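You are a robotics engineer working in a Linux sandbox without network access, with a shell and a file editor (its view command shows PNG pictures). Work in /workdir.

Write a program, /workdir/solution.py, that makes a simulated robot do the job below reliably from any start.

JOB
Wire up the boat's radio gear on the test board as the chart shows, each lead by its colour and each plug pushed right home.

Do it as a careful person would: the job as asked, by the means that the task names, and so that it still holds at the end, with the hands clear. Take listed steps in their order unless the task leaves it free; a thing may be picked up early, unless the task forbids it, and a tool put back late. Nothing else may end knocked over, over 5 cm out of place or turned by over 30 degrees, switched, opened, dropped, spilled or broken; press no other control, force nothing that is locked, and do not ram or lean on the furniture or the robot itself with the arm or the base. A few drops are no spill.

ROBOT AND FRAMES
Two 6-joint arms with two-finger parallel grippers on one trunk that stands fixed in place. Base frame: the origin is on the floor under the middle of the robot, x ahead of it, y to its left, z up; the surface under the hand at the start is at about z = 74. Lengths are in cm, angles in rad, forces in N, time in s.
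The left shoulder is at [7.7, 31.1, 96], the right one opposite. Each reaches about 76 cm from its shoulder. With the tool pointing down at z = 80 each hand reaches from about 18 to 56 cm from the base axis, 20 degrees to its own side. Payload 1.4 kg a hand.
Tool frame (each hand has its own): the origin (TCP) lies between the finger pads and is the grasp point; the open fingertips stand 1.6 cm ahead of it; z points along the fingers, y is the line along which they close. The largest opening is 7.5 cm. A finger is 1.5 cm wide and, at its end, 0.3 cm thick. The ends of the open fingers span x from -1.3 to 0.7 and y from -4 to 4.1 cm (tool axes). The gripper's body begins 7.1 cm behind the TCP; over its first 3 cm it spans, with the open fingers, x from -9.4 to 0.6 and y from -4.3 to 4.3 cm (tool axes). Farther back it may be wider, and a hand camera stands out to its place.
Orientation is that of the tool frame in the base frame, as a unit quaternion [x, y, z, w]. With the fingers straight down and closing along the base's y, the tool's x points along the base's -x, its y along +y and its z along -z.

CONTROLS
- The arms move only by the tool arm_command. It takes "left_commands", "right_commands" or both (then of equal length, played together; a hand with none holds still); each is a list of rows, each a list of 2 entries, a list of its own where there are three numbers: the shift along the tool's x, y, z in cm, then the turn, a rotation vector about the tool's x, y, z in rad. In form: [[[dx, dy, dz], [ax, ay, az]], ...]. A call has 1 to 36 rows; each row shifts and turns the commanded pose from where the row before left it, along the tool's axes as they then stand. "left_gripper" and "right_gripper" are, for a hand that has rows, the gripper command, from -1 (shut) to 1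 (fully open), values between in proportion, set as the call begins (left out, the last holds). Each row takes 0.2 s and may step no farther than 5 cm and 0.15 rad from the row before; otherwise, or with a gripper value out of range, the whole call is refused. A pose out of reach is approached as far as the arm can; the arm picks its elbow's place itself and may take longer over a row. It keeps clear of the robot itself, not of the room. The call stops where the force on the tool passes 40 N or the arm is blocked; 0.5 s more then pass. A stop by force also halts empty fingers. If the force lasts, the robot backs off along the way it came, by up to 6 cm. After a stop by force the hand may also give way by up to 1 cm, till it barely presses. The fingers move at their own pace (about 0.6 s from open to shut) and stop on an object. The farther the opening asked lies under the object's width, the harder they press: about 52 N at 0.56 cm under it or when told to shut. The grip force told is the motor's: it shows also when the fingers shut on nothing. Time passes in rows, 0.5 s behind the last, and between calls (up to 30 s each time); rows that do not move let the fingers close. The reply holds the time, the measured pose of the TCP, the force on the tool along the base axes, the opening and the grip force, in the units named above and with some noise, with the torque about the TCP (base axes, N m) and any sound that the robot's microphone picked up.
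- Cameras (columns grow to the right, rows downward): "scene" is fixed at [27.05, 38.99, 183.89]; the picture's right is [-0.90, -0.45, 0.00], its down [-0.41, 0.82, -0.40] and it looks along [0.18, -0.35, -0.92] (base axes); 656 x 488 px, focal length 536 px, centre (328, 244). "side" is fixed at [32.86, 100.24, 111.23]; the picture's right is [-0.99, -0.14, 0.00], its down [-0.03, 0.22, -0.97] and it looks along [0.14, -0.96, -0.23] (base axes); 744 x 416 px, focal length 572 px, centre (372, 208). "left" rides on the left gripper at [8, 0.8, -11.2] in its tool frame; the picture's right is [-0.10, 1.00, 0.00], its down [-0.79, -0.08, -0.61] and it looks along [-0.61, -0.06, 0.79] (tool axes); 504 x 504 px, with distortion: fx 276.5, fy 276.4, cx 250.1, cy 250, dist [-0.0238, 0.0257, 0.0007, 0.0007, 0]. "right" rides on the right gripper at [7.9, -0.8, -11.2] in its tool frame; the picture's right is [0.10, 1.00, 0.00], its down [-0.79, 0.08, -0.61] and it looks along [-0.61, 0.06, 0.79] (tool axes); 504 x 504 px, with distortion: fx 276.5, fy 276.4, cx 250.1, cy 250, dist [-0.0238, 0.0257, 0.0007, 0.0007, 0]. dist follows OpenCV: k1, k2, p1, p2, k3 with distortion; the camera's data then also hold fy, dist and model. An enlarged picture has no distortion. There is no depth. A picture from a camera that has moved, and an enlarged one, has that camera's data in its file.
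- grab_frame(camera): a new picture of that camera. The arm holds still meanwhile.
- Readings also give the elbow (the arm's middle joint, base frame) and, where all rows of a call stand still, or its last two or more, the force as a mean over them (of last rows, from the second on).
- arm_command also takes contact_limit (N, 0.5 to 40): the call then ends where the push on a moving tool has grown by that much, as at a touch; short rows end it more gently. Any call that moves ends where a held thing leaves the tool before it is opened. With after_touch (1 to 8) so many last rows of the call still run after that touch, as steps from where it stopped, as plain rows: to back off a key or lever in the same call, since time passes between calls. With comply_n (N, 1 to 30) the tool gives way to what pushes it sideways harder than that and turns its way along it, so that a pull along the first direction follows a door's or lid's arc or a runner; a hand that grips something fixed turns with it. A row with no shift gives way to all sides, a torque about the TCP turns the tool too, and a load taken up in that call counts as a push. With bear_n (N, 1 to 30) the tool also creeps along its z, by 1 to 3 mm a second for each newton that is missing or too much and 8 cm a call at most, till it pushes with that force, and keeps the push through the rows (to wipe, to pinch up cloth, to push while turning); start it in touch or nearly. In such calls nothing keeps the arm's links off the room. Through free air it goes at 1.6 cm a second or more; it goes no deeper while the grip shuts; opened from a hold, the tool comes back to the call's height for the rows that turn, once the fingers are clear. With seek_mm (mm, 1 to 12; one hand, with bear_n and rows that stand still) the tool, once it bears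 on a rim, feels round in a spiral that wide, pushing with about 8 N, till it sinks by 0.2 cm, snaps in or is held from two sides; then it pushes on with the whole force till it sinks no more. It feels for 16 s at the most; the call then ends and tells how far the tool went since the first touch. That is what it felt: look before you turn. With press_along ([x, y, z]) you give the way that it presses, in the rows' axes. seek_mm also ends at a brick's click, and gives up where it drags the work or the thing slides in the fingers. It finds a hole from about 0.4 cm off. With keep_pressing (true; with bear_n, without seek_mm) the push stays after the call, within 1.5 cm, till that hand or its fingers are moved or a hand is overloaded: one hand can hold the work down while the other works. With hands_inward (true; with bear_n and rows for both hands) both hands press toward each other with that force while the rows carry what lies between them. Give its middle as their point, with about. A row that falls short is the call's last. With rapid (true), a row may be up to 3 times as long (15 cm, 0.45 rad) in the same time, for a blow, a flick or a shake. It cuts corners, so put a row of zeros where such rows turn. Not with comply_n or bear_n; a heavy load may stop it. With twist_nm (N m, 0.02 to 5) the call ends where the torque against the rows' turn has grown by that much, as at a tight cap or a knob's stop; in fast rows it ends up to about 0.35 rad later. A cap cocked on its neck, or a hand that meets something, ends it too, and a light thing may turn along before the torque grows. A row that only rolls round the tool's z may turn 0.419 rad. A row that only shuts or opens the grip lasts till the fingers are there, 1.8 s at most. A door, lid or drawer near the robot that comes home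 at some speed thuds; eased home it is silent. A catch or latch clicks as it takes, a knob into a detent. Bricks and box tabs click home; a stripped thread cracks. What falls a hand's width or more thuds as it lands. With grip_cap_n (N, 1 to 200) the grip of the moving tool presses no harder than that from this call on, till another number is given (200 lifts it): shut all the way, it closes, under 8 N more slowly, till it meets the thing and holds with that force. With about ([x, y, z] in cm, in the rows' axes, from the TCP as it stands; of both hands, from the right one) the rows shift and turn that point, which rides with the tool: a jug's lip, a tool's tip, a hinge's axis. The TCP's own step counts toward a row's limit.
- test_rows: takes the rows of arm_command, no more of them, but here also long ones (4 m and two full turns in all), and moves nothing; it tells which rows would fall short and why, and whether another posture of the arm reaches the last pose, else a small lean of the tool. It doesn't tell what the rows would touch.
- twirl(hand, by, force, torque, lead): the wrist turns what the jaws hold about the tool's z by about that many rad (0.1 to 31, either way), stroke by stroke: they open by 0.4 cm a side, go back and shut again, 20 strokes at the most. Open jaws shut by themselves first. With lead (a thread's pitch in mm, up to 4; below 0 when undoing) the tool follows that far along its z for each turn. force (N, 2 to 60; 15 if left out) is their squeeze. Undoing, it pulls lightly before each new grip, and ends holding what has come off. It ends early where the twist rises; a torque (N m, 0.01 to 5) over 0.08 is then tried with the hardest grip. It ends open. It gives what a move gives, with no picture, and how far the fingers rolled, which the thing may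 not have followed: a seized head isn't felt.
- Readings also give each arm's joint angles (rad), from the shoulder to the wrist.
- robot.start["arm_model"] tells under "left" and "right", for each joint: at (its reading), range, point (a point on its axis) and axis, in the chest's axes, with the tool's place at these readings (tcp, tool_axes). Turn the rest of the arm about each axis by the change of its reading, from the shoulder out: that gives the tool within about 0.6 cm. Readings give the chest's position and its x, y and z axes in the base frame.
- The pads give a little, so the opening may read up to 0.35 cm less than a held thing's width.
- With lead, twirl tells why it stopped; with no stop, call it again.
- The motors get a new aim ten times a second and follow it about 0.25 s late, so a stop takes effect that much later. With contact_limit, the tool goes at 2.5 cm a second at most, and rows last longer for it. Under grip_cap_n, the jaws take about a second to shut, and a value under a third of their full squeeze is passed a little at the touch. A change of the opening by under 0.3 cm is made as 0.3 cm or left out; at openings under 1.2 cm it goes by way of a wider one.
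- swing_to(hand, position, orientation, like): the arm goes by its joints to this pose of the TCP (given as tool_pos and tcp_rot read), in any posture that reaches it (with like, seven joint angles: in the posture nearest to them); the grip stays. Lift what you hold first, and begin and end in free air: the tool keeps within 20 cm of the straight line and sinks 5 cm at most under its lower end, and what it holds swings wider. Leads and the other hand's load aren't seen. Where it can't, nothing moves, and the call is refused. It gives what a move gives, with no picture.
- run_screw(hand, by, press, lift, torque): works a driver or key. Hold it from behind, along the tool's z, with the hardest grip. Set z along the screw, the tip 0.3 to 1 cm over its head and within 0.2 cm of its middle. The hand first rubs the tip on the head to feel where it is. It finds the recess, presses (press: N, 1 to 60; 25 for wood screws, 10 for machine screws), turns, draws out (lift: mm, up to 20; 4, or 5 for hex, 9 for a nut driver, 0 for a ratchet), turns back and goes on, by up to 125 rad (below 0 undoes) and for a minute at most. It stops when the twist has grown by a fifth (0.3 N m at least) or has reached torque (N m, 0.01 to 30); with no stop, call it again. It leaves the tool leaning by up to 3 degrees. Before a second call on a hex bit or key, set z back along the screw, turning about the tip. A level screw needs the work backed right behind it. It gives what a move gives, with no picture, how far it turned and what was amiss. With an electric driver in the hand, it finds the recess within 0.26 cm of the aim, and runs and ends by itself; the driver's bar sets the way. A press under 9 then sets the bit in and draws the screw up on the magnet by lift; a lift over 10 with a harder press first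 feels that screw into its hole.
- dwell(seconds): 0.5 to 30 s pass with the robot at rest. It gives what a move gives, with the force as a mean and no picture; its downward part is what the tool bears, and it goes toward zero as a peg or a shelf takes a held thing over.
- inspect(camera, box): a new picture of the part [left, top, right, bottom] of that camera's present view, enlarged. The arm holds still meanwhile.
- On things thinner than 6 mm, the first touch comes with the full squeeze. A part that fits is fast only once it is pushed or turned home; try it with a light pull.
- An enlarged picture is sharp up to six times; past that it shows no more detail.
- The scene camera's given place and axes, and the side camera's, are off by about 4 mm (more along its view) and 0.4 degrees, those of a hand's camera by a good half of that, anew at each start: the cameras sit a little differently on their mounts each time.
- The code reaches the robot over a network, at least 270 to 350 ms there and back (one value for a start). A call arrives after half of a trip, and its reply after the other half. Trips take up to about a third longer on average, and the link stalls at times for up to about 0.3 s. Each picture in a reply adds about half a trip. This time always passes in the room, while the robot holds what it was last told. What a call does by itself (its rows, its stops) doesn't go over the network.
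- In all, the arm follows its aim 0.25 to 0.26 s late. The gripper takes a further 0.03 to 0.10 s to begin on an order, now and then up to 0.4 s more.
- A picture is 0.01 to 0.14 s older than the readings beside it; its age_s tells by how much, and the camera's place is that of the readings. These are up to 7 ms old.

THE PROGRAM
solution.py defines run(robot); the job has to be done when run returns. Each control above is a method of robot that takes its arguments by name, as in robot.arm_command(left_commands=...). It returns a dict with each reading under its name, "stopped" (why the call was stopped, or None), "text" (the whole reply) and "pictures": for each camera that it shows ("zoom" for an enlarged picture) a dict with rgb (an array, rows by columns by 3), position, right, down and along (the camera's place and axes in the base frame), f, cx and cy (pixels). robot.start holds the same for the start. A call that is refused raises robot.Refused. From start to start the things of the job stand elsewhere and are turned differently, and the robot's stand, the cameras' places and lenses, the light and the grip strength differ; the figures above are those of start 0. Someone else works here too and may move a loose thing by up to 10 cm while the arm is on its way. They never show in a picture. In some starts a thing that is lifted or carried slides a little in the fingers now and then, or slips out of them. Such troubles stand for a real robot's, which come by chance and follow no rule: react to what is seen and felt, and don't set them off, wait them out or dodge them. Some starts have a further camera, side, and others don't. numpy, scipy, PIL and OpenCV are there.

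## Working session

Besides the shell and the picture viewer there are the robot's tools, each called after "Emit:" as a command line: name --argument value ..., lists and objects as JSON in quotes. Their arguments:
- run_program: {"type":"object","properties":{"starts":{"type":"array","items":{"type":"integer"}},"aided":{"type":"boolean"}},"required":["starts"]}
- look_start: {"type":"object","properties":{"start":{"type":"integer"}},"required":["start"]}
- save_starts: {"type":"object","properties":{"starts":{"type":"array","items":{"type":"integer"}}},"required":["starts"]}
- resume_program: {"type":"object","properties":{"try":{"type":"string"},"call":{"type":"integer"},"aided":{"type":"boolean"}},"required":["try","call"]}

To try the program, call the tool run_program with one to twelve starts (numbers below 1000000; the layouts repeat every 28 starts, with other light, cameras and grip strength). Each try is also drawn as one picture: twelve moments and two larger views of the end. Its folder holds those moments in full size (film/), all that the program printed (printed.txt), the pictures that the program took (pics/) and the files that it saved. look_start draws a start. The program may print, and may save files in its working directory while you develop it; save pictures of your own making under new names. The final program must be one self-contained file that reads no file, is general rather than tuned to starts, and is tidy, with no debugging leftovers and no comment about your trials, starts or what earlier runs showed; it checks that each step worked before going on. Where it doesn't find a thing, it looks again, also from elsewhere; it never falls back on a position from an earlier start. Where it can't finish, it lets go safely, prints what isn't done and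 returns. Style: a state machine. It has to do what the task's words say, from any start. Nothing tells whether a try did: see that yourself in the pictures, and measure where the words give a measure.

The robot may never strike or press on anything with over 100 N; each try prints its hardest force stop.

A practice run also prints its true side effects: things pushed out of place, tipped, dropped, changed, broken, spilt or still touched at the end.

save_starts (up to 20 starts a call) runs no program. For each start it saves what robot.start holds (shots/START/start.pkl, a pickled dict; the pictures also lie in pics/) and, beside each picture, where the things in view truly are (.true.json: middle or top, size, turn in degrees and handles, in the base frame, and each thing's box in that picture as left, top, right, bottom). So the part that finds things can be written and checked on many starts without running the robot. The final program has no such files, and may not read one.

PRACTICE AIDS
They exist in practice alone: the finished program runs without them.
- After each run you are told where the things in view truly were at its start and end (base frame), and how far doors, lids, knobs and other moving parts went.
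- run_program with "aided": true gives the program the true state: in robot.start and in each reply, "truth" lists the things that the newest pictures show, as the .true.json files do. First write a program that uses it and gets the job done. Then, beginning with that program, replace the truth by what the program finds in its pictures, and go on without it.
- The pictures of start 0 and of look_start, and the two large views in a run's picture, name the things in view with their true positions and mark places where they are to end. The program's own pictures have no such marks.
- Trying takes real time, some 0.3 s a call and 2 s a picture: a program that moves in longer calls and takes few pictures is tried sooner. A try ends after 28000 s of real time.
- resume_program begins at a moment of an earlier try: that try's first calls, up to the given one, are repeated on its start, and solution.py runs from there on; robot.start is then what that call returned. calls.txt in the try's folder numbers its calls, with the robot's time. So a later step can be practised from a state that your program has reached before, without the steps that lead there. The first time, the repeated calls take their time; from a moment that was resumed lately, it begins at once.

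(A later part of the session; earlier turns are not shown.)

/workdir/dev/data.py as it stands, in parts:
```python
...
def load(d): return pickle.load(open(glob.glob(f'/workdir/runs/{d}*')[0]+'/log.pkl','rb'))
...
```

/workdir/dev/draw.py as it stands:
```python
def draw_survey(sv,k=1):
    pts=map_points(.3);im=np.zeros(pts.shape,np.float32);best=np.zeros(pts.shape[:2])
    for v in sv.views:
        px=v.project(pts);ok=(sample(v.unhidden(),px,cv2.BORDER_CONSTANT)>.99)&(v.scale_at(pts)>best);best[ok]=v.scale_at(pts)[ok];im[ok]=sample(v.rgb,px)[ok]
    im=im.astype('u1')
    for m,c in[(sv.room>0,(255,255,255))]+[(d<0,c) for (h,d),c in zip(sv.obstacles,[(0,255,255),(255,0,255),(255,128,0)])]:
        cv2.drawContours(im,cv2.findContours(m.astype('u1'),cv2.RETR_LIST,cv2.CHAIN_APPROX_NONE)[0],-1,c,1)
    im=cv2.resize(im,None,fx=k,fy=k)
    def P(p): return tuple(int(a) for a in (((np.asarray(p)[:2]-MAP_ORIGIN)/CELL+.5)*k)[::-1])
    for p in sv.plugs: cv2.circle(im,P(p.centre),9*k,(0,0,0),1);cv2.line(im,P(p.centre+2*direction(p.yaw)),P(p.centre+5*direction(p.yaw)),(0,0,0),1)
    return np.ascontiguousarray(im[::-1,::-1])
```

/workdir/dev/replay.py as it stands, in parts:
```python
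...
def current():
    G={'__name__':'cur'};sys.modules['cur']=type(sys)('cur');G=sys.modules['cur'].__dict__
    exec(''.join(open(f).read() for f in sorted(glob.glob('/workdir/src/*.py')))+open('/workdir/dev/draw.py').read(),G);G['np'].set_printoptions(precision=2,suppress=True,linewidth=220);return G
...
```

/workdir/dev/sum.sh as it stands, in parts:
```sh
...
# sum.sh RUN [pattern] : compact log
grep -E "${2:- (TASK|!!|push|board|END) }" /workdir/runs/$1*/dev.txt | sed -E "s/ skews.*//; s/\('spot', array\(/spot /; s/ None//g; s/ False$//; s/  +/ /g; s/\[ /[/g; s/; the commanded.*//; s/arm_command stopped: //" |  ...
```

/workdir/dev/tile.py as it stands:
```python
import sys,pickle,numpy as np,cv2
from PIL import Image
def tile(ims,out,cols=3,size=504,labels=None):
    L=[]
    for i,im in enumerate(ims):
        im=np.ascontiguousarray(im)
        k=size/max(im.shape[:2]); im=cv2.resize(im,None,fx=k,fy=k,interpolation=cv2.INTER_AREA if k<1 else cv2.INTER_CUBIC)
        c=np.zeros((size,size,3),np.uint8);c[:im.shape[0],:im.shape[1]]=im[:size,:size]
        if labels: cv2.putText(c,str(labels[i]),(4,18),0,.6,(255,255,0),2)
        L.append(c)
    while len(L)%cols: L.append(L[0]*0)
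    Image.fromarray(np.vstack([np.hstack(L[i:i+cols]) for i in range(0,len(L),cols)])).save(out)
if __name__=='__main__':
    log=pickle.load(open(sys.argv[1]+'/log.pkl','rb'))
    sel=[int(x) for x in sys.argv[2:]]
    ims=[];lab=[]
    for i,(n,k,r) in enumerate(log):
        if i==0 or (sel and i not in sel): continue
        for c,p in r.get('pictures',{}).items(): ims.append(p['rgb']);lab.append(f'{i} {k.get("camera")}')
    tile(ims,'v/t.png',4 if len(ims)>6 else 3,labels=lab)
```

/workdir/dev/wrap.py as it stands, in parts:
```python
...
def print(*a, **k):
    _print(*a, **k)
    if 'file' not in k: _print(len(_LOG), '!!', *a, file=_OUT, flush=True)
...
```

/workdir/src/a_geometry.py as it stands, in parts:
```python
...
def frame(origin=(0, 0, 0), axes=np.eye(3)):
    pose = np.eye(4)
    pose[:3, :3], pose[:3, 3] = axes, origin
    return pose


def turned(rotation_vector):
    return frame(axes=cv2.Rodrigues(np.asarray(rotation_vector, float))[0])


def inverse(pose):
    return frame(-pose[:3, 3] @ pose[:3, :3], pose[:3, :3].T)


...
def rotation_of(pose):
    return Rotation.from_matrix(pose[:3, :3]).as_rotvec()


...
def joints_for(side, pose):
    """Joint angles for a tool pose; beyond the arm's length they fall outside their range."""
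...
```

```bash
cd /workdir; for r in 021_start1/ 021_start14/ 021_start8/ 020_start23/; do echo $r; grep -h ' push \|holder\|STOPPED\|TASK.*socket -\?[0-9]' runs/$r/dev.txt | sed -E 's/; the commanded.*//; s/arm_command stopped in//' | cut -c1-120 | head -42; done
```

```text
021_start1/
5 TASK yellow [-12.2 -15.2] -84.00 right [35.  0.  0.] False 3.20 cost 0.00 socket -22.80 None None False
21 holder [ 0.08 -0.25 -0.22] [ 1.8  -0.97  7.  ]
29 push 21 [ 0.94 -0.05  0.05] snap [ 0.38 -0.39 -0.22]
38 TASK yellow [-13.2  10.8] 78.00 right [35.  0.  0.] False 3.20 cost 0.13 socket 0.75 None None False
54 holder [-0.06  0.05 -0.05] [ 1.8  23.05  7.05]
61 push 21 [0.82 0.01 0.15] snap [-0.03  0.05 -0.06]
70 TASK blue [-9.6 -7.6] -96.00 left [35.  0.  0.] False 3.20 cost 1.56 socket 5.75 None None False
86 holder [ 0.23  0.1  -0.29] [  1.8  -15.85   6.8 ]
94 push 21 [ 1.03 -0.05  0.14] snap [ 0.27  0.03 -0.41]
103 TASK blue [-5.2 27.2] 78.00 left [ 35.   0. -12.] False 3.20 cost 0.65 socket 12.00 None None False
121 holder [ 0.08 -0.14 -0.47] [  1.8 -10.3   6.8]
127 push 21 [ 0.95 -0.01  0.06]  [ 0.1  -0.16 -0.52]
128 push 27 [ 2.68 -0.22  0.13] snap [ 0.66 -0.07 -0.52]
175 TASK green [-7.2 34.6] 24.00 left [35.  0.  0.] False 3.20 cost 0.98 socket 23.25 None None False
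192 holder [0.21 0.25 0.1 ] [ 1.8  -0.97  7.  ]
200 push 21 [-0.34 -0.13 -0.41]  [ 0.05 -0.01 -0.65]
213 TASK green [-9. 33.] 12.00 left [35.  0.  0.] False 3.20 cost 0.88 socket 23.25 None None False
230 holder [ 0.14  0.04 -0.2 ] [ 1.8  -0.97  7.  ]
236 push 21 [0.64 0.03 0.11]  [ 0.05 -0.16 -0.8 ]
237 push 27 [ 2.83 -0.21  0.31] snap [ 0.78 -0.08 -0.79]
246 TASK green [-18.2   2.4] -72.00 left [35.  0.  0.] False 3.20 cost 0.12 socket 17.00 None None False
262 holder [-0.03 -0.02 -0.43] [ 1.8 -4.4  7. ]
268 push 21 [1.12 0.02 0.04] snap [-0.11 -0.15 -0.84]
296 TASK red [ -0.8 -35.2] -54.00 right [35.  0.  0.] False 3.20 cost 1.55 socket -13.10 None None False
313 holder [ 0.04 -0.11 -0.31] [ 1.8 11.9  6.6]
319 push 21 [ 0.9  -0.04  0.08] snap [ 0.09 -0.06 -0.35]
328 TASK red [-18.4   2. ] 42.00 right [35.  0.  0.] False 3.20 cost 0.12 socket -4.25 None None False
344 holder [ 0.08 -0.1  -0.29] [ 1.8 17.2  6.6]
352 push 21 [0.78 0.01 0.07] snap [ 0.05 -0.1  -0.34]
021_start14/
5 TASK yellow [ -9.2 -30.4] -84.00 right [35.  0.  0.] False 3.20 cost 0.18 socket -22.80 None None False
21 holder [ 0.1  -0.25  0.62] [ 1.8  -0.97  7.  ]
28 STOPPED  row 15 (left hand): the arm was blocked
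39 TASK yellow [ -6.4 -23.2] 0.00 right [35.  0.  0.] False 3.20 cost 0.32 socket -22.80 None None False
55 holder [ 0.09 -0.24 -0.11] [ 1.8  -0.97  7.  ]
62 STOPPED  row 13 (left hand): the arm was blocked (hand on something outside)
73 TASK yellow [ -4.6 -23.2] 0.00 right [35.  0.  0.] False 3.20 cost 0.29 socket -22.80 None None False
89 holder [-0.04 -0.22 -0.26] [ 1.8  -0.97  7.  ]
96 STOPPED  row 14 (left hand): the arm was blocked (hand on something outside)
107 TASK yellow [ -6.4 -23.2] 0.00 right [35.  0.  0.] False 3.20 cost 0.29 socket -22.80 None None False
123 holder [ 0.04 -0.33 -0.27] [ 1.8  -0.97  7.  ]
129 STOPPED  row 13 (left hand): the arm was blocked (hand on something outside)
140 TASK blue [-11.2  17.6] 96.00 right [35.  0.  0.] False 3.20 cost 1.24 socket 5.75 None None False
157 holder [ 0.31 -0.19  0.88] [ 1.8  23.5   7.05]
167 push 21 [-0.26  0.14  0.07]  [-0.59  0.18 -0.83]
180 TASK blue [-7.2  9.2] 30.00 left [35.  0.  0.] False 3.20 cost 0.21 socket 12.00 None None False
197 holder [ 0.16  0.13 -0.61] [  1.8 -10.3   6.8]
204 push 21 [ 0.24 -0.15  0.22]  [-0.    0.02 -1.  ]
205 STOPPED  row 21 (left hand): the arm was blocked
216 TASK blue [-4.6  8.2] 6.00 left [35.  0.  0.] False 3.20 cost 0.54 socket 12.00 None None False
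233 holder [ 0.    0.1  -0.73] [  1.8 -10.3   6.8]
246 push 21 [ 0.13 -0.19  0.53]  [-0.08 -0.07 -0.95]
253 push 21 [0.21 0.1  0.18]  [-0.08 -0.06 -0.95]
254 STOPPED  row 21 (left hand): the arm was blocked
265 TASK blue [-9.2 13.2] 30.00 left [35.  0.  0.] False 3.20 cost 0.54 socket 12.00 None None False
326 TASK green [-11.8   1.4] -108.00 left [35.  0.  0.] False 3.20 cost 1.79 socket 23.25 None None False
349 TASK green [-4.2 16.2] 0.00 left [35.  0.  0.] False 3.20 cost 0.04 socket 23.25 None None False
366 holder [-0.08  0.03 -0.52] [1.8  2.47 7.  ]
372 push 21 [ 0.69 -0.    0.07]  [-0.17 -0.19 -0.6 ]
373 push 27 [ 3.36 -0.19  0.29] snap [-0.06 -0.51 -0.41]
440 TASK red [-11.2 -17. ] -72.00 right [35.  0. 12.] False 3.20 cost 1.03 socket -4.25 None None False
456 holder [ 0.33 -0.15  0.81] [ 1.8 17.2  6.6]
463 push 21 [ 0.66  0.06 -0.  ] snap [ 0.02  0.08 -0.25]
472 TASK red [ -2.4 -28.4] -84.00 right [35. 14. 12.] False 3.20 cost 2.30 socket -13.10 None None False
489 holder [ 0.12 -0.34 -0.14] [ 1.8 11.9  6.6]
495 push 21 [ 0.93 -0.03  0.09] snap [ 0.42 -0.33 -0.15]
504 TASK yellow [ -6.8 -25.8] -30.00 right [35.  0.  0.] False 3.20 cost 0.35 socket -22.80 None None False
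520 holder [ 0.36 -0.54  0.16] [ 1.8  -0.97  7.  ]
527 STOPPED  row 13 (left hand): the arm was blocked (hand on something outside)
538 TASK yellow [ -6.8 -24.8] -12.00 right [35.  0.  0.] False 3.20 cost 0.48 socket -22.80 None None False
554 holder [ 0.4  -0.3   0.22] [ 1.8  -0.97  7.  ]
562 STOPPED  row 13 (left hand): the arm was blocked (hand on something outside)
021_start8/
5 TASK yellow [-11.2 -17. ] -72.00 left [35.  0.  0.] False 3.20 cost 1.07 socket 0.75 None None False
17 TASK yellow [-11.4 -16.6] -66.00 right [35.  0. 12.] False 3.20 cost 0.52 socket -22.80 None None False
34 holder [-0.11 -0.17  0.87] [ 1.8  -0.97  7.  ]
41 push 21 [ 0.63 -0.04  0.1 ] snap [ 0.38 -0.35  0.88]
50 TASK yellow [-18.   10.8] 96.00 right [35.  0.  0.] False 3.20 cost 1.59 socket 0.75 None None False
67 holder [ 0.11 -0.07 -0.06] [ 1.8  23.05  7.05]
82 TASK yellow [-5.   4.8] 30.00 left [35.  0.  0.] False 3.20 cost 0.30 socket 0.75 None None False
100 holder [-0.01  0.07 -0.57] [  1.8  -15.85   6.8 ]
107 push 21 [0.74 0.08 0.09] snap [ 0.02  0.03 -0.6 ]
116 TASK blue [ -5.8 -16.8] -66.00 left [42.  0.  0.] False 3.20 cost 1.54 socket 5.75 None None False
128 TASK blue [-20.8  15.6] 108.00 right [35.  0.  0.] False 3.20 cost 1.59 socket 5.75 None None False
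145 holder [ 0.23 -0.14  0.65] [ 1.8  23.5   7.05]
156 push 21 [0.95 0.11 0.17] snap [-0.02 -0.17  0.51]
165 TASK blue [ -6. -17.] -42.00 left [35.  0.  0.] False 3.20 cost 0.37 socket 12.00 None None False
177 TASK blue [ -5.8 -17.2] -42.00 left [35.  0.  0.] False 3.20 cost 0.43 socket 12.00 None None False
189 TASK blue [ -5.8 -17.2] -42.00 left [35.  0.  0.] False 3.20 cost 0.34 socket 12.00 None None False
201 TASK blue [ -5.8 -17.2] -42.00 left [35.  0.  0.] False 3.20 cost 0.32 socket 12.00 None None False
220 holder [ 0.16  0.07 -0.53] [  1.8 -10.3   6.8]
228 push 21 [1.01 0.03 0.15]  [ 0.18  0.05 -0.62]
229 push 27 [1.04 0.02 0.15]  [ 0.23  0.03 -0.63]
230 push 33 [ 3.98 -0.14  0.41] snap [ 1.12  0.2  -0.54]
278 TASK green [-6.6 32.8] 24.00 left [35.  0.  0.] False 3.20 cost 1.58 socket 23.25 None None False
286 STOPPED  row 1 (left hand): the force on the tool passed its limit at 40 N (the readings are from after the stop)
293 TASK green [-10.    7.4] -36.00 left [35.  0.  0.] False 3.20 cost 1.58 socket 23.25 None None False
309 holder [-0.18 -0.01 -0.25] [1.8  2.47 7.  ]
360 TASK red [ -2.2 -23.4] -24.00 right [35.  0. 12.] False 3.20 cost 5.91 socket -13.10 None None False
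382 TASK yellow [-1.6 -8.2] 42.00 right [ 42.  -7. -12.] False 2.40 cost 5.81 socket -22.80 None None False
398 holder [-0.19 -0.25  1.14] [ 1.8  -0.97  7.  ]
411 TASK yellow [ -5.4 -14. ] 42.00 right [35.  0.  0.] False 3.20 cost 0.22 socket -22.80 None None False
427 holder [-0.05 -0.15  1.14] [ 1.8  -0.97  7.  ]
502 STOPPED  row 6 (left hand): the arm was blocked (hand on something outside)
509 TASK green [-10.6  11. ] -6.00 left [35.  0.  0.] False 3.20 cost 1.54 socket 23.25 None None False
526 holder [0.14 0.28 0.48] [1.8  2.47 7.  ]
533 push 21 [0.94 0.   0.12]  [-0.59 -0.52 -0.97]
534 push 27 [ 2.65 -0.06  0.4 ]  [-0.31 -0.73 -1.  ]
535 push 33 [ 3.7  -0.26  0.59]  [ 0.1  -0.88 -0.99]
541 push 21 [0.64 0.06 0.17]  [-0.28 -1.04 -1.03]
542 push 27 [ 1.83 -0.04  0.38] snap [-0.04 -1.07 -1.01]
551 TASK green [-8.4 31.6] 6.00 left [35.  7. 12.] False 2.40 cost 5.06 socket 17.00 None None False
568 holder [-0.05 -0.03 -0.67] [ 1.8 -4.4  7. ]
574 push 21 [0.88 0.04 0.1 ]  [-0.06 -0.06 -0.84]
575 push 27 [ 1.68 -0.02  0.19] snap [ 0.06 -0.06 -0.84]
020_start23/
45 TASK green [-9.2  3.4] 0.00 left [35.  0.  0.] False 3.20 cost 1.70 socket 23.25 None None False
65 TASK green [-5.8 31. ] 66.00 left [35.  0.  0.] False 3.20 cost 1.03 socket 23.25 None None False
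106 TASK red [-7.8 -5.4] 108.00 right [ 35.   0. -12.] False 3.20 cost 0.96 socket -4.25 None None False
122 holder [ 0.09 -0.13  0.81] [ 1.8 17.2  6.6]
```

```bash
cd /workdir; cat dev/data.py; cat > dev/blk.py <<'E'
import sys;sys.path.insert(0,'/workdir/dev')
from replay import *
G=current();np=G['np'];globals().update({k:G[k] for k in 'frame turned inverse joints_for tool_pose rotation_of Rotation'.split()})
for run in sys.argv[1:]:
    log=load(run)
    for i,(n,k,r) in enumerate(log):
        if n=='arm_command' and 'left_commands' in k and 'right_commands' in k and len(k['left_commands'])>25:
            prev=next(x[2] for x in log[i-1::-1] if 'left_tool_pos' in x[2]);out=[]
            for s in('left','right'):
                P=P0=frame(prev[s+'_tool_pos'],Rotation.from_quat(prev[s+'_tcp_rot']).as_matrix());best=None
                for a,b in k[s+'_commands']:
                    P=P@frame(a)@turned(b);d=np.linalg.norm(P[:3,3]-P0[:3,3])
                    if best is None or d>best[0]: best=(d,np.linalg.norm(rotation_of(inverse(P0)@P)),joints_for(s,P)-joints_for(s,P0))
                out.append('%s %.0f %.2f %s'%(s[0],best[0],best[1],' '.join('%.2f'%x for x in best[2])))
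            st=r.get('stopped') or ''
            print(run[4:],i,' | '.join(out),st[11:28],r.get('heard') or '')
E
python dev/blk.py 021_start14 021_start23 | awk 'NR<=40'
```

```text
import pickle,glob,numpy as np
def load(d): return pickle.load(open(glob.glob(f'/workdir/runs/{d}*')[0]+'/log.pkl','rb'))
RUNS=['015_start1']+['016_start%d'%s for s in(22,30,36,37,42,48)]
def truth(log):
    T={}
    for n,k,r in log:
        for t in r.get('truth',[]) or []: T[(t['name'],tuple(t['centre']))]=t
    return list(T.values())
def board(T):
    b=[t for t in T if t['name']=='radio test board'][0];a=np.radians(b['yaw']+90)
    return np.r_[np.array(b['centre'][:2])-5*np.array([np.cos(a),np.sin(a)]),a]
def views(d):
    log=load(d);last=log[0][2];out=[]
    for i,(n,k,r) in enumerate(log):
        if 'left_tool_pos' in r: last=r
        if n in('grab_frame','inspect') and k['camera'] in('left','right'): out.append((i,k['camera'],list(r['pictures'].values())[0],last))
    return out,truth(log)
start14 28 l 23 0.71 0.01 0.16 0.13 0.42 0.01 -0.01 | r 18 0.59 -0.02 -0.00 -0.16 -0.43 0.04 -0.01 row 15 (left hand 
start14 62 l 24 0.72 0.01 0.16 0.12 0.43 -0.01 -0.01 | r 19 0.61 -0.01 -0.00 -0.16 -0.45 0.02 -0.00 row 13 (left hand 
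start14 96 l 23 0.72 0.01 0.16 0.12 0.43 -0.01 -0.00 | r 18 0.60 -0.01 0.00 -0.16 -0.45 0.02 -0.01 row 14 (left hand 
start14 129 l 23 0.72 0.01 0.17 0.12 0.43 -0.01 -0.00 | r 19 0.60 -0.01 0.00 -0.16 -0.45 0.02 -0.01 row 13 (left hand 
start14 167 l 16 0.54 0.00 0.14 0.12 0.29 0.00 -0.00 | r 15 0.51 -0.10 0.01 -0.11 -0.33 0.21 -0.02  
start14 204 l 17 0.58 -0.07 0.02 -0.15 -0.41 0.15 -0.02 | r 13 0.45 0.00 0.11 0.10 0.23 -0.00 -0.00  
start14 205 l 20 0.74 -0.08 -0.04 -0.08 -0.58 0.20 -0.01 | r 13 0.45 0.00 0.12 0.10 0.23 -0.01 -0.00 row 21 (left hand 
start14 246 l 17 0.58 -0.07 0.02 -0.16 -0.42 0.14 -0.01 | r 13 0.45 0.00 0.12 0.10 0.23 -0.01 -0.00  
start14 253 l 17 0.58 -0.07 0.02 -0.16 -0.42 0.14 -0.01 | r 13 0.45 0.01 0.11 0.10 0.23 -0.01 -0.00  
start14 254 l 20 0.74 -0.07 -0.03 -0.09 -0.58 0.19 -0.00 | r 13 0.45 0.01 0.12 0.10 0.23 -0.01 -0.00 row 21 (left hand 
start14 372 l 18 0.59 -0.04 0.01 -0.15 -0.43 0.07 -0.02 | r 13 0.46 0.01 0.13 0.10 0.22 -0.01 -0.00  
start14 373 l 21 0.75 -0.04 -0.04 -0.10 -0.60 0.09 -0.01 | r 13 0.46 0.01 0.13 0.10 0.23 -0.02 -0.00  snap
start14 463 l 19 0.60 0.00 0.14 0.12 0.34 -0.00 -0.00 | r 15 0.51 -0.08 0.00 -0.12 -0.35 0.17 -0.02  snap
start14 495 l 20 0.65 0.00 0.15 0.12 0.38 -0.00 -0.01 | r 17 0.55 -0.06 -0.00 -0.14 -0.40 0.11 -0.02  snap
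start14 527 l 24 0.73 0.00 0.17 0.11 0.44 -0.00 -0.01 | r 18 0.59 -0.02 -0.00 -0.15 -0.43 0.04 -0.00 row 13 (left hand 
start14 562 l 24 0.73 0.00 0.18 0.10 0.45 -0.00 -0.00 | r 18 0.60 -0.01 0.00 -0.16 -0.45 0.03 -0.00 row 13 (left hand 
start14 595 l 24 0.73 0.01 0.17 0.11 0.45 -0.00 -0.01 | r 19 0.61 -0.02 0.00 -0.16 -0.45 0.03 -0.01 row 13 (left hand 
start14 629 l 24 0.73 0.01 0.17 0.12 0.44 -0.01 -0.01 | r 18 0.60 -0.02 0.00 -0.16 -0.45 0.04 -0.01 row 13 (left hand 
start14 665 l 17 0.55 -0.06 0.01 -0.15 -0.40 0.12 -0.02 | r 13 0.45 0.00 0.12 0.10 0.23 -0.00 -0.00  
start14 702 l 16 0.53 -0.06 0.01 -0.15 -0.38 0.09 -0.02 | r 13 0.46 0.01 0.12 0.10 0.24 -0.01 -0.00  
start14 703 l 20 0.68 -0.06 -0.04 -0.08 -0.53 0.13 -0.01 | r 13 0.46 0.01 0.12 0.10 0.24 -0.01 -0.00  
start14 704 l 24 0.83 -0.08 -0.06 -0.09 -0.66 0.16 -0.01 | r 13 0.46 0.01 0.12 0.10 0.24 -0.01 -0.00  snap
start14 742 l 20 0.64 0.00 0.15 0.12 0.37 0.01 -0.01 | r 14 0.48 -0.12 0.01 -0.10 -0.29 0.23 -0.02  
start14 743 l 20 0.64 0.00 0.15 0.12 0.37 0.01 -0.00 | r 17 0.62 -0.12 -0.02 -0.06 -0.39 0.31 -0.00  snap
start14 775 l 24 0.73 0.00 0.16 0.13 0.43 -0.00 -0.01 | r 18 0.59 -0.02 -0.00 -0.15 -0.43 0.05 -0.01 row 14 (left hand 
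start14 808 l 24 0.73 0.00 0.17 0.12 0.44 -0.00 -0.00 | r 18 0.59 -0.03 -0.00 -0.15 -0.43 0.05 -0.01 row 13 (left hand 
start14 842 l 24 0.73 0.01 0.18 0.11 0.45 -0.00 -0.01 | r 18 0.59 -0.02 0.00 -0.15 -0.44 0.05 -0.01 row 13 (left hand 
start14 878 l 25 0.74 0.00 0.17 0.11 0.45 -0.01 -0.00 | r 18 0.60 -0.02 -0.00 -0.15 -0.45 0.05 -0.01 row 13 (left hand 
start14 913 l 25 0.74 0.00 0.18 0.10 0.46 -0.00 -0.00 | r 19 0.61 -0.02 0.00 -0.16 -0.45 0.05 -0.01 row 13 (left hand 
start14 946 l 25 0.74 0.01 0.17 0.11 0.45 -0.01 -0.00 | r 19 0.61 -0.02 -0.00 -0.15 -0.46 0.05 -0.02 row 13 (left hand 
start14 980 l 25 0.74 0.01 0.18 0.11 0.45 -0.01 -0.00 | r 18 0.59 -0.02 -0.00 -0.15 -0.43 0.05 -0.01 row 13 (left hand 
start14 1014 l 25 0.74 0.00 0.18 0.11 0.46 -0.00 -0.01 | r 18 0.59 -0.02 -0.00 -0.15 -0.44 0.05 -0.01 row 13 (left hand 
start14 1048 l 25 0.74 0.00 0.18 0.10 0.46 -0.00 -0.00 | r 18 0.59 -0.02 -0.00 -0.15 -0.44 0.05 -0.01 row 13 (left hand 
start14 1082 l 25 0.74 0.00 0.18 0.11 0.45 -0.00 -0.00 | r 18 0.60 -0.02 0.00 -0.16 -0.45 0.05 -0.01 row 13 (left hand 
start14 1117 l 25 0.74 0.00 0.18 0.10 0.46 -0.00 -0.00 | r 18 0.59 -0.02 -0.00 -0.15 -0.44 0.05 -0.01 row 13 (left hand 
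start14 1151 l 25 0.74 0.00 0.18 0.11 0.45 -0.00 -0.01 | r 18 0.59 -0.02 0.00 -0.15 -0.44 0.05 -0.02 row 13 (left hand 
start14 1184 l 25 0.74 0.00 0.17 0.11 0.45 -0.01 -0.00 | r 18 0.59 -0.02 0.00 -0.15 -0.44 0.05 -0.01 row 13 (left hand 
start14 1218 l 25 0.74 0.00 0.18 0.11 0.45 -0.00 -0.00 | r 18 0.60 -0.02 -0.00 -0.15 -0.44 0.05 -0.02 row 13 (left hand 
start14 1252 l 25 0.74 0.01 0.18 0.11 0.45 -0.00 -0.01 | r 18 0.60 -0.02 -0.00 -0.15 -0.44 0.05 -0.01 row 13 (left hand 
start14 1287 l 25 0.74 0.00 0.18 0.10 0.46 -0.01 -0.00 | r 18 0.60 -0.02 -0.00 -0.15 -0.45 0.05 -0.01 row 13 (left hand 
```

```bash
cd /workdir; python dev/blk.py 021_start14 021_start23 021_start8 021_start1/ > /tmp/blk.txt; awk '($4>19.5||$5>0.64||$14>19.5||$15>0.64) && $0!~/row 1[345]/' /tmp/blk.txt; echo; awk '$0~/row 1[345]/ && $1=="start23"' /tmp/blk.txt | head -8; python - <<'E'
import sys;sys.path.insert(0,'/workdir/dev')
from data import load
log=load('021_start14')
for i in (28,205,703): print(log[i][2]['text'][:700],'\n', log[i][2]['time_s']-log[i-1][2]['time_s'], len(log[i][1]['left_commands']))
E
```

```text
start14 205 l 20 0.74 -0.08 -0.04 -0.08 -0.58 0.20 -0.01 | r 13 0.45 0.00 0.12 0.10 0.23 -0.01 -0.00 row 21 (left hand 
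start14 254 l 20 0.74 -0.07 -0.03 -0.09 -0.58 0.19 -0.00 | r 13 0.45 0.01 0.12 0.10 0.23 -0.01 -0.00 row 21 (left hand 
start14 373 l 21 0.75 -0.04 -0.04 -0.10 -0.60 0.09 -0.01 | r 13 0.46 0.01 0.13 0.10 0.23 -0.02 -0.00  snap
start14 495 l 20 0.65 0.00 0.15 0.12 0.38 -0.00 -0.01 | r 17 0.55 -0.06 -0.00 -0.14 -0.40 0.11 -0.02  snap
start14 703 l 20 0.68 -0.06 -0.04 -0.08 -0.53 0.13 -0.01 | r 13 0.46 0.01 0.12 0.10 0.24 -0.01 -0.00  
start14 704 l 24 0.83 -0.08 -0.06 -0.09 -0.66 0.16 -0.01 | r 13 0.46 0.01 0.12 0.10 0.24 -0.01 -0.00  snap
start14 742 l 20 0.64 0.00 0.15 0.12 0.37 0.01 -0.01 | r 14 0.48 -0.12 0.01 -0.10 -0.29 0.23 -0.02  
start14 743 l 20 0.64 0.00 0.15 0.12 0.37 0.01 -0.00 | r 17 0.62 -0.12 -0.02 -0.06 -0.39 0.31 -0.00  snap
start23 195 l 21 0.78 -0.15 -0.03 -0.08 -0.50 0.39 -0.01 | r 13 0.44 0.00 0.11 0.10 0.22 -0.00 -0.00  
start23 231 l 20 0.72 -0.10 -0.04 -0.05 -0.55 0.28 -0.01 | r 13 0.44 0.00 0.11 0.11 0.22 -0.00 -0.01  
start23 232 l 24 0.89 -0.13 -0.05 -0.06 -0.67 0.34 -0.02 | r 13 0.44 0.00 0.12 0.10 0.22 -0.01 -0.01  snap
start23 679 l 21 0.75 -0.05 -0.04 -0.10 -0.60 0.12 0.01 | r 13 0.45 0.01 0.13 0.10 0.21 -0.02 0.00  
start23 680 l 26 0.92 -0.06 -0.07 -0.08 -0.74 0.13 0.02 | r 13 0.45 0.01 0.13 0.09 0.22 -0.02 0.00  
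start23 718 l 21 0.73 -0.04 -0.05 -0.09 -0.58 0.08 -0.01 | r 15 0.50 0.01 0.13 0.11 0.26 -0.02 -0.00  snap
start8 229 l 20 0.70 -0.06 -0.04 -0.10 -0.54 0.15 -0.01 | r 13 0.45 0.01 0.11 0.10 0.24 -0.02 -0.00  
start8 230 l 24 0.85 -0.07 -0.05 -0.12 -0.66 0.18 -0.01 | r 13 0.45 0.01 0.11 0.10 0.24 -0.02 -0.00  snap
start8 534 l 21 0.74 -0.02 -0.05 -0.12 -0.57 0.07 -0.01 | r 13 0.44 0.01 0.12 0.11 0.21 -0.03 0.00  
start8 535 l 26 0.90 -0.03 -0.07 -0.14 -0.69 0.08 -0.01 | r 13 0.44 0.01 0.12 0.11 0.21 -0.03 0.01  
start8 542 l 20 0.70 -0.02 -0.04 -0.12 -0.53 0.06 -0.00 | r 13 0.44 0.01 0.12 0.11 0.21 -0.03 0.01  snap
start8 575 l 21 0.73 -0.04 -0.04 -0.12 -0.56 0.13 -0.01 | r 13 0.44 0.01 0.11 0.10 0.23 -0.03 0.00  snap

start23 28 l 23 0.70 0.01 0.17 0.11 0.42 -0.02 0.00 | r 18 0.60 0.04 -0.00 -0.15 -0.44 -0.08 0.01 row 14 (left hand 
start23 61 l 22 0.67 0.01 0.16 0.12 0.39 -0.03 0.00 | r 18 0.59 0.04 -0.00 -0.15 -0.43 -0.08 0.03 row 14 (left hand 
start23 109 l 22 0.67 0.01 0.16 0.12 0.40 -0.02 0.01 | r 18 0.60 0.04 0.00 -0.15 -0.44 -0.08 0.01 row 13 (left hand 
start23 407 l 20 0.64 0.01 0.16 0.11 0.37 -0.01 -0.00 | r 17 0.56 -0.03 -0.00 -0.15 -0.41 0.06 -0.02 row 14 (left hand 
start23 441 l 20 0.64 0.01 0.16 0.11 0.36 -0.01 -0.00 | r 17 0.54 -0.04 -0.00 -0.15 -0.38 0.06 -0.01 row 15 (left hand 
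start23 476 l 20 0.64 0.00 0.15 0.12 0.37 -0.01 -0.00 | r 18 0.59 -0.03 -0.00 -0.15 -0.43 0.07 -0.02 row 13 (left hand 
start23 510 l 20 0.64 0.01 0.16 0.10 0.37 -0.01 -0.00 | r 18 0.58 -0.03 -0.00 -0.15 -0.42 0.07 -0.02 row 14 (left hand 
start23 544 l 25 0.75 0.01 0.17 0.13 0.46 -0.01 -0.00 | r 18 0.60 0.00 0.00 -0.16 -0.44 -0.00 -0.01 row 13 (left hand 
time_s: 54.8
left_tool_pos: [53.09, -13.69, 82.71]
left_tcp_rot: [0.342, 0.847, -0.17, 0.37]
left_contact_force: [-2.4, 2.4, 0.3]
left_ft_torque: [0.01, -0.04, 0.0]
left_grip_width: 0.0
left_grasp_force: 44.6
left_joint angles: [0.733, 1.061, 0.0, 1.023, 0.22, 1.51, -0.007]
left_elbow: [24.59, 13.2, 108.92]
right_tool_pos: [43.03, -34.91, 79.48]
right_tcp_rot: [0.106, 0.95, -0.014, 0.294]
right_contact_force: [-1.2, 1.8, 4.0]
right_ft_torque: [-0.04, -0.12, 0.04]
right_grip_width: 1.08
right_grasp_force: 58.4
right_joint angles: [-0.136, 0.344, 0.0, 2.321, -0.12, 1.583, 0.082]
right_elbow: [16.8, -31.49, 120.8]
left joints allow a turn about the tool's z of: [2.094, -2.094]
right joints allo 
 3.799999999999997 32
time_s: 407.9
left_tool_pos: [49.5, -0.48, 79.6]
left_tcp_rot: [0.103, 0.97, -0.027, 0.217]
left_contact_force: [0.1, -0.3, -0.1]
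left_ft_torque: [0.0, 0.0, 0.0]
left_grip_width: 1.06
left_grasp_force: 58.2
left_joint angles: [0.634, 0.944, 0.0, 1.197, 0.59, 1.74, 0.387]
left_elbow: [24.79, 16.19, 111.5]
right_tool_pos: [51.3, -22.84, 82.75]
right_tcp_rot: [-0.047, 0.984, 0.011, 0.169]
right_contact_force: [0.4, 1.6, 5.9]
right_ft_torque: [0.01, 0.06, -0.01]
right_grip_width: 0.0
right_grasp_force: 44.3
right_joint angles: [0.157, 0.682, 0.0, 1.52, 0.599, 1.585, 0.058]
right_elbow: [24.4, -27.1, 116.5]
left joints allow a turn about the tool's z of: [2.443, -1.571]
right joints allow a turn  
 5.0 35
time_s: 1417.8
left_tool_pos: [52.33, -1.09, 78.63]
left_tcp_rot: [0.115, 0.933, -0.052, 0.337]
left_contact_force: [-0.7, 1.6, 0.3]
left_ft_torque: [-0.09, -0.19, -0.01]
left_grip_width: 1.06
left_grasp_force: 58.1
left_joint angles: [0.635, 0.888, 0.0, 1.445, 0.147, 1.799, 0.311]
left_elbow: [24.1, 16.7, 112.59]
right_tool_pos: [52.03, -23.57, 82.75]
right_tcp_rot: [-0.043, 0.982, 0.011, 0.183]
right_contact_force: [-2.4, -0.4, 7.5]
right_ft_torque: [0.01, 0.05, -0.01]
right_grip_width: 0.0
right_grasp_force: 44.8
right_joint angles: [0.14, 0.682, 0.0, 1.524, 0.565, 1.585, 0.047]
right_elbow: [24.52, -27.41, 116.49]
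left joints allow a turn about the tool's z of: [2.443, -1.745]
right join 
 6.7999999999999545 30Traceback (most recent call last):
  File "/workdir/dev/blk.py", line 5, in <module>
    log=load(run)
  File "/workdir/dev/data.py", line 2, in load
    def load(d): return pickle.load(open(glob.glob(f'/workdir/runs/{d}*')[0]+'/log.pkl','rb'))
                                    ~~~~^^^^^^^^^^^^^^^^^^^^^^^^^^^^^^^^^^^^^^^^^^^^^^^^^^^^^
NotADirectoryError: [Errno 20] Not a directory: '/workdir/runs/021_start1/map01.png/log.pkl'
```

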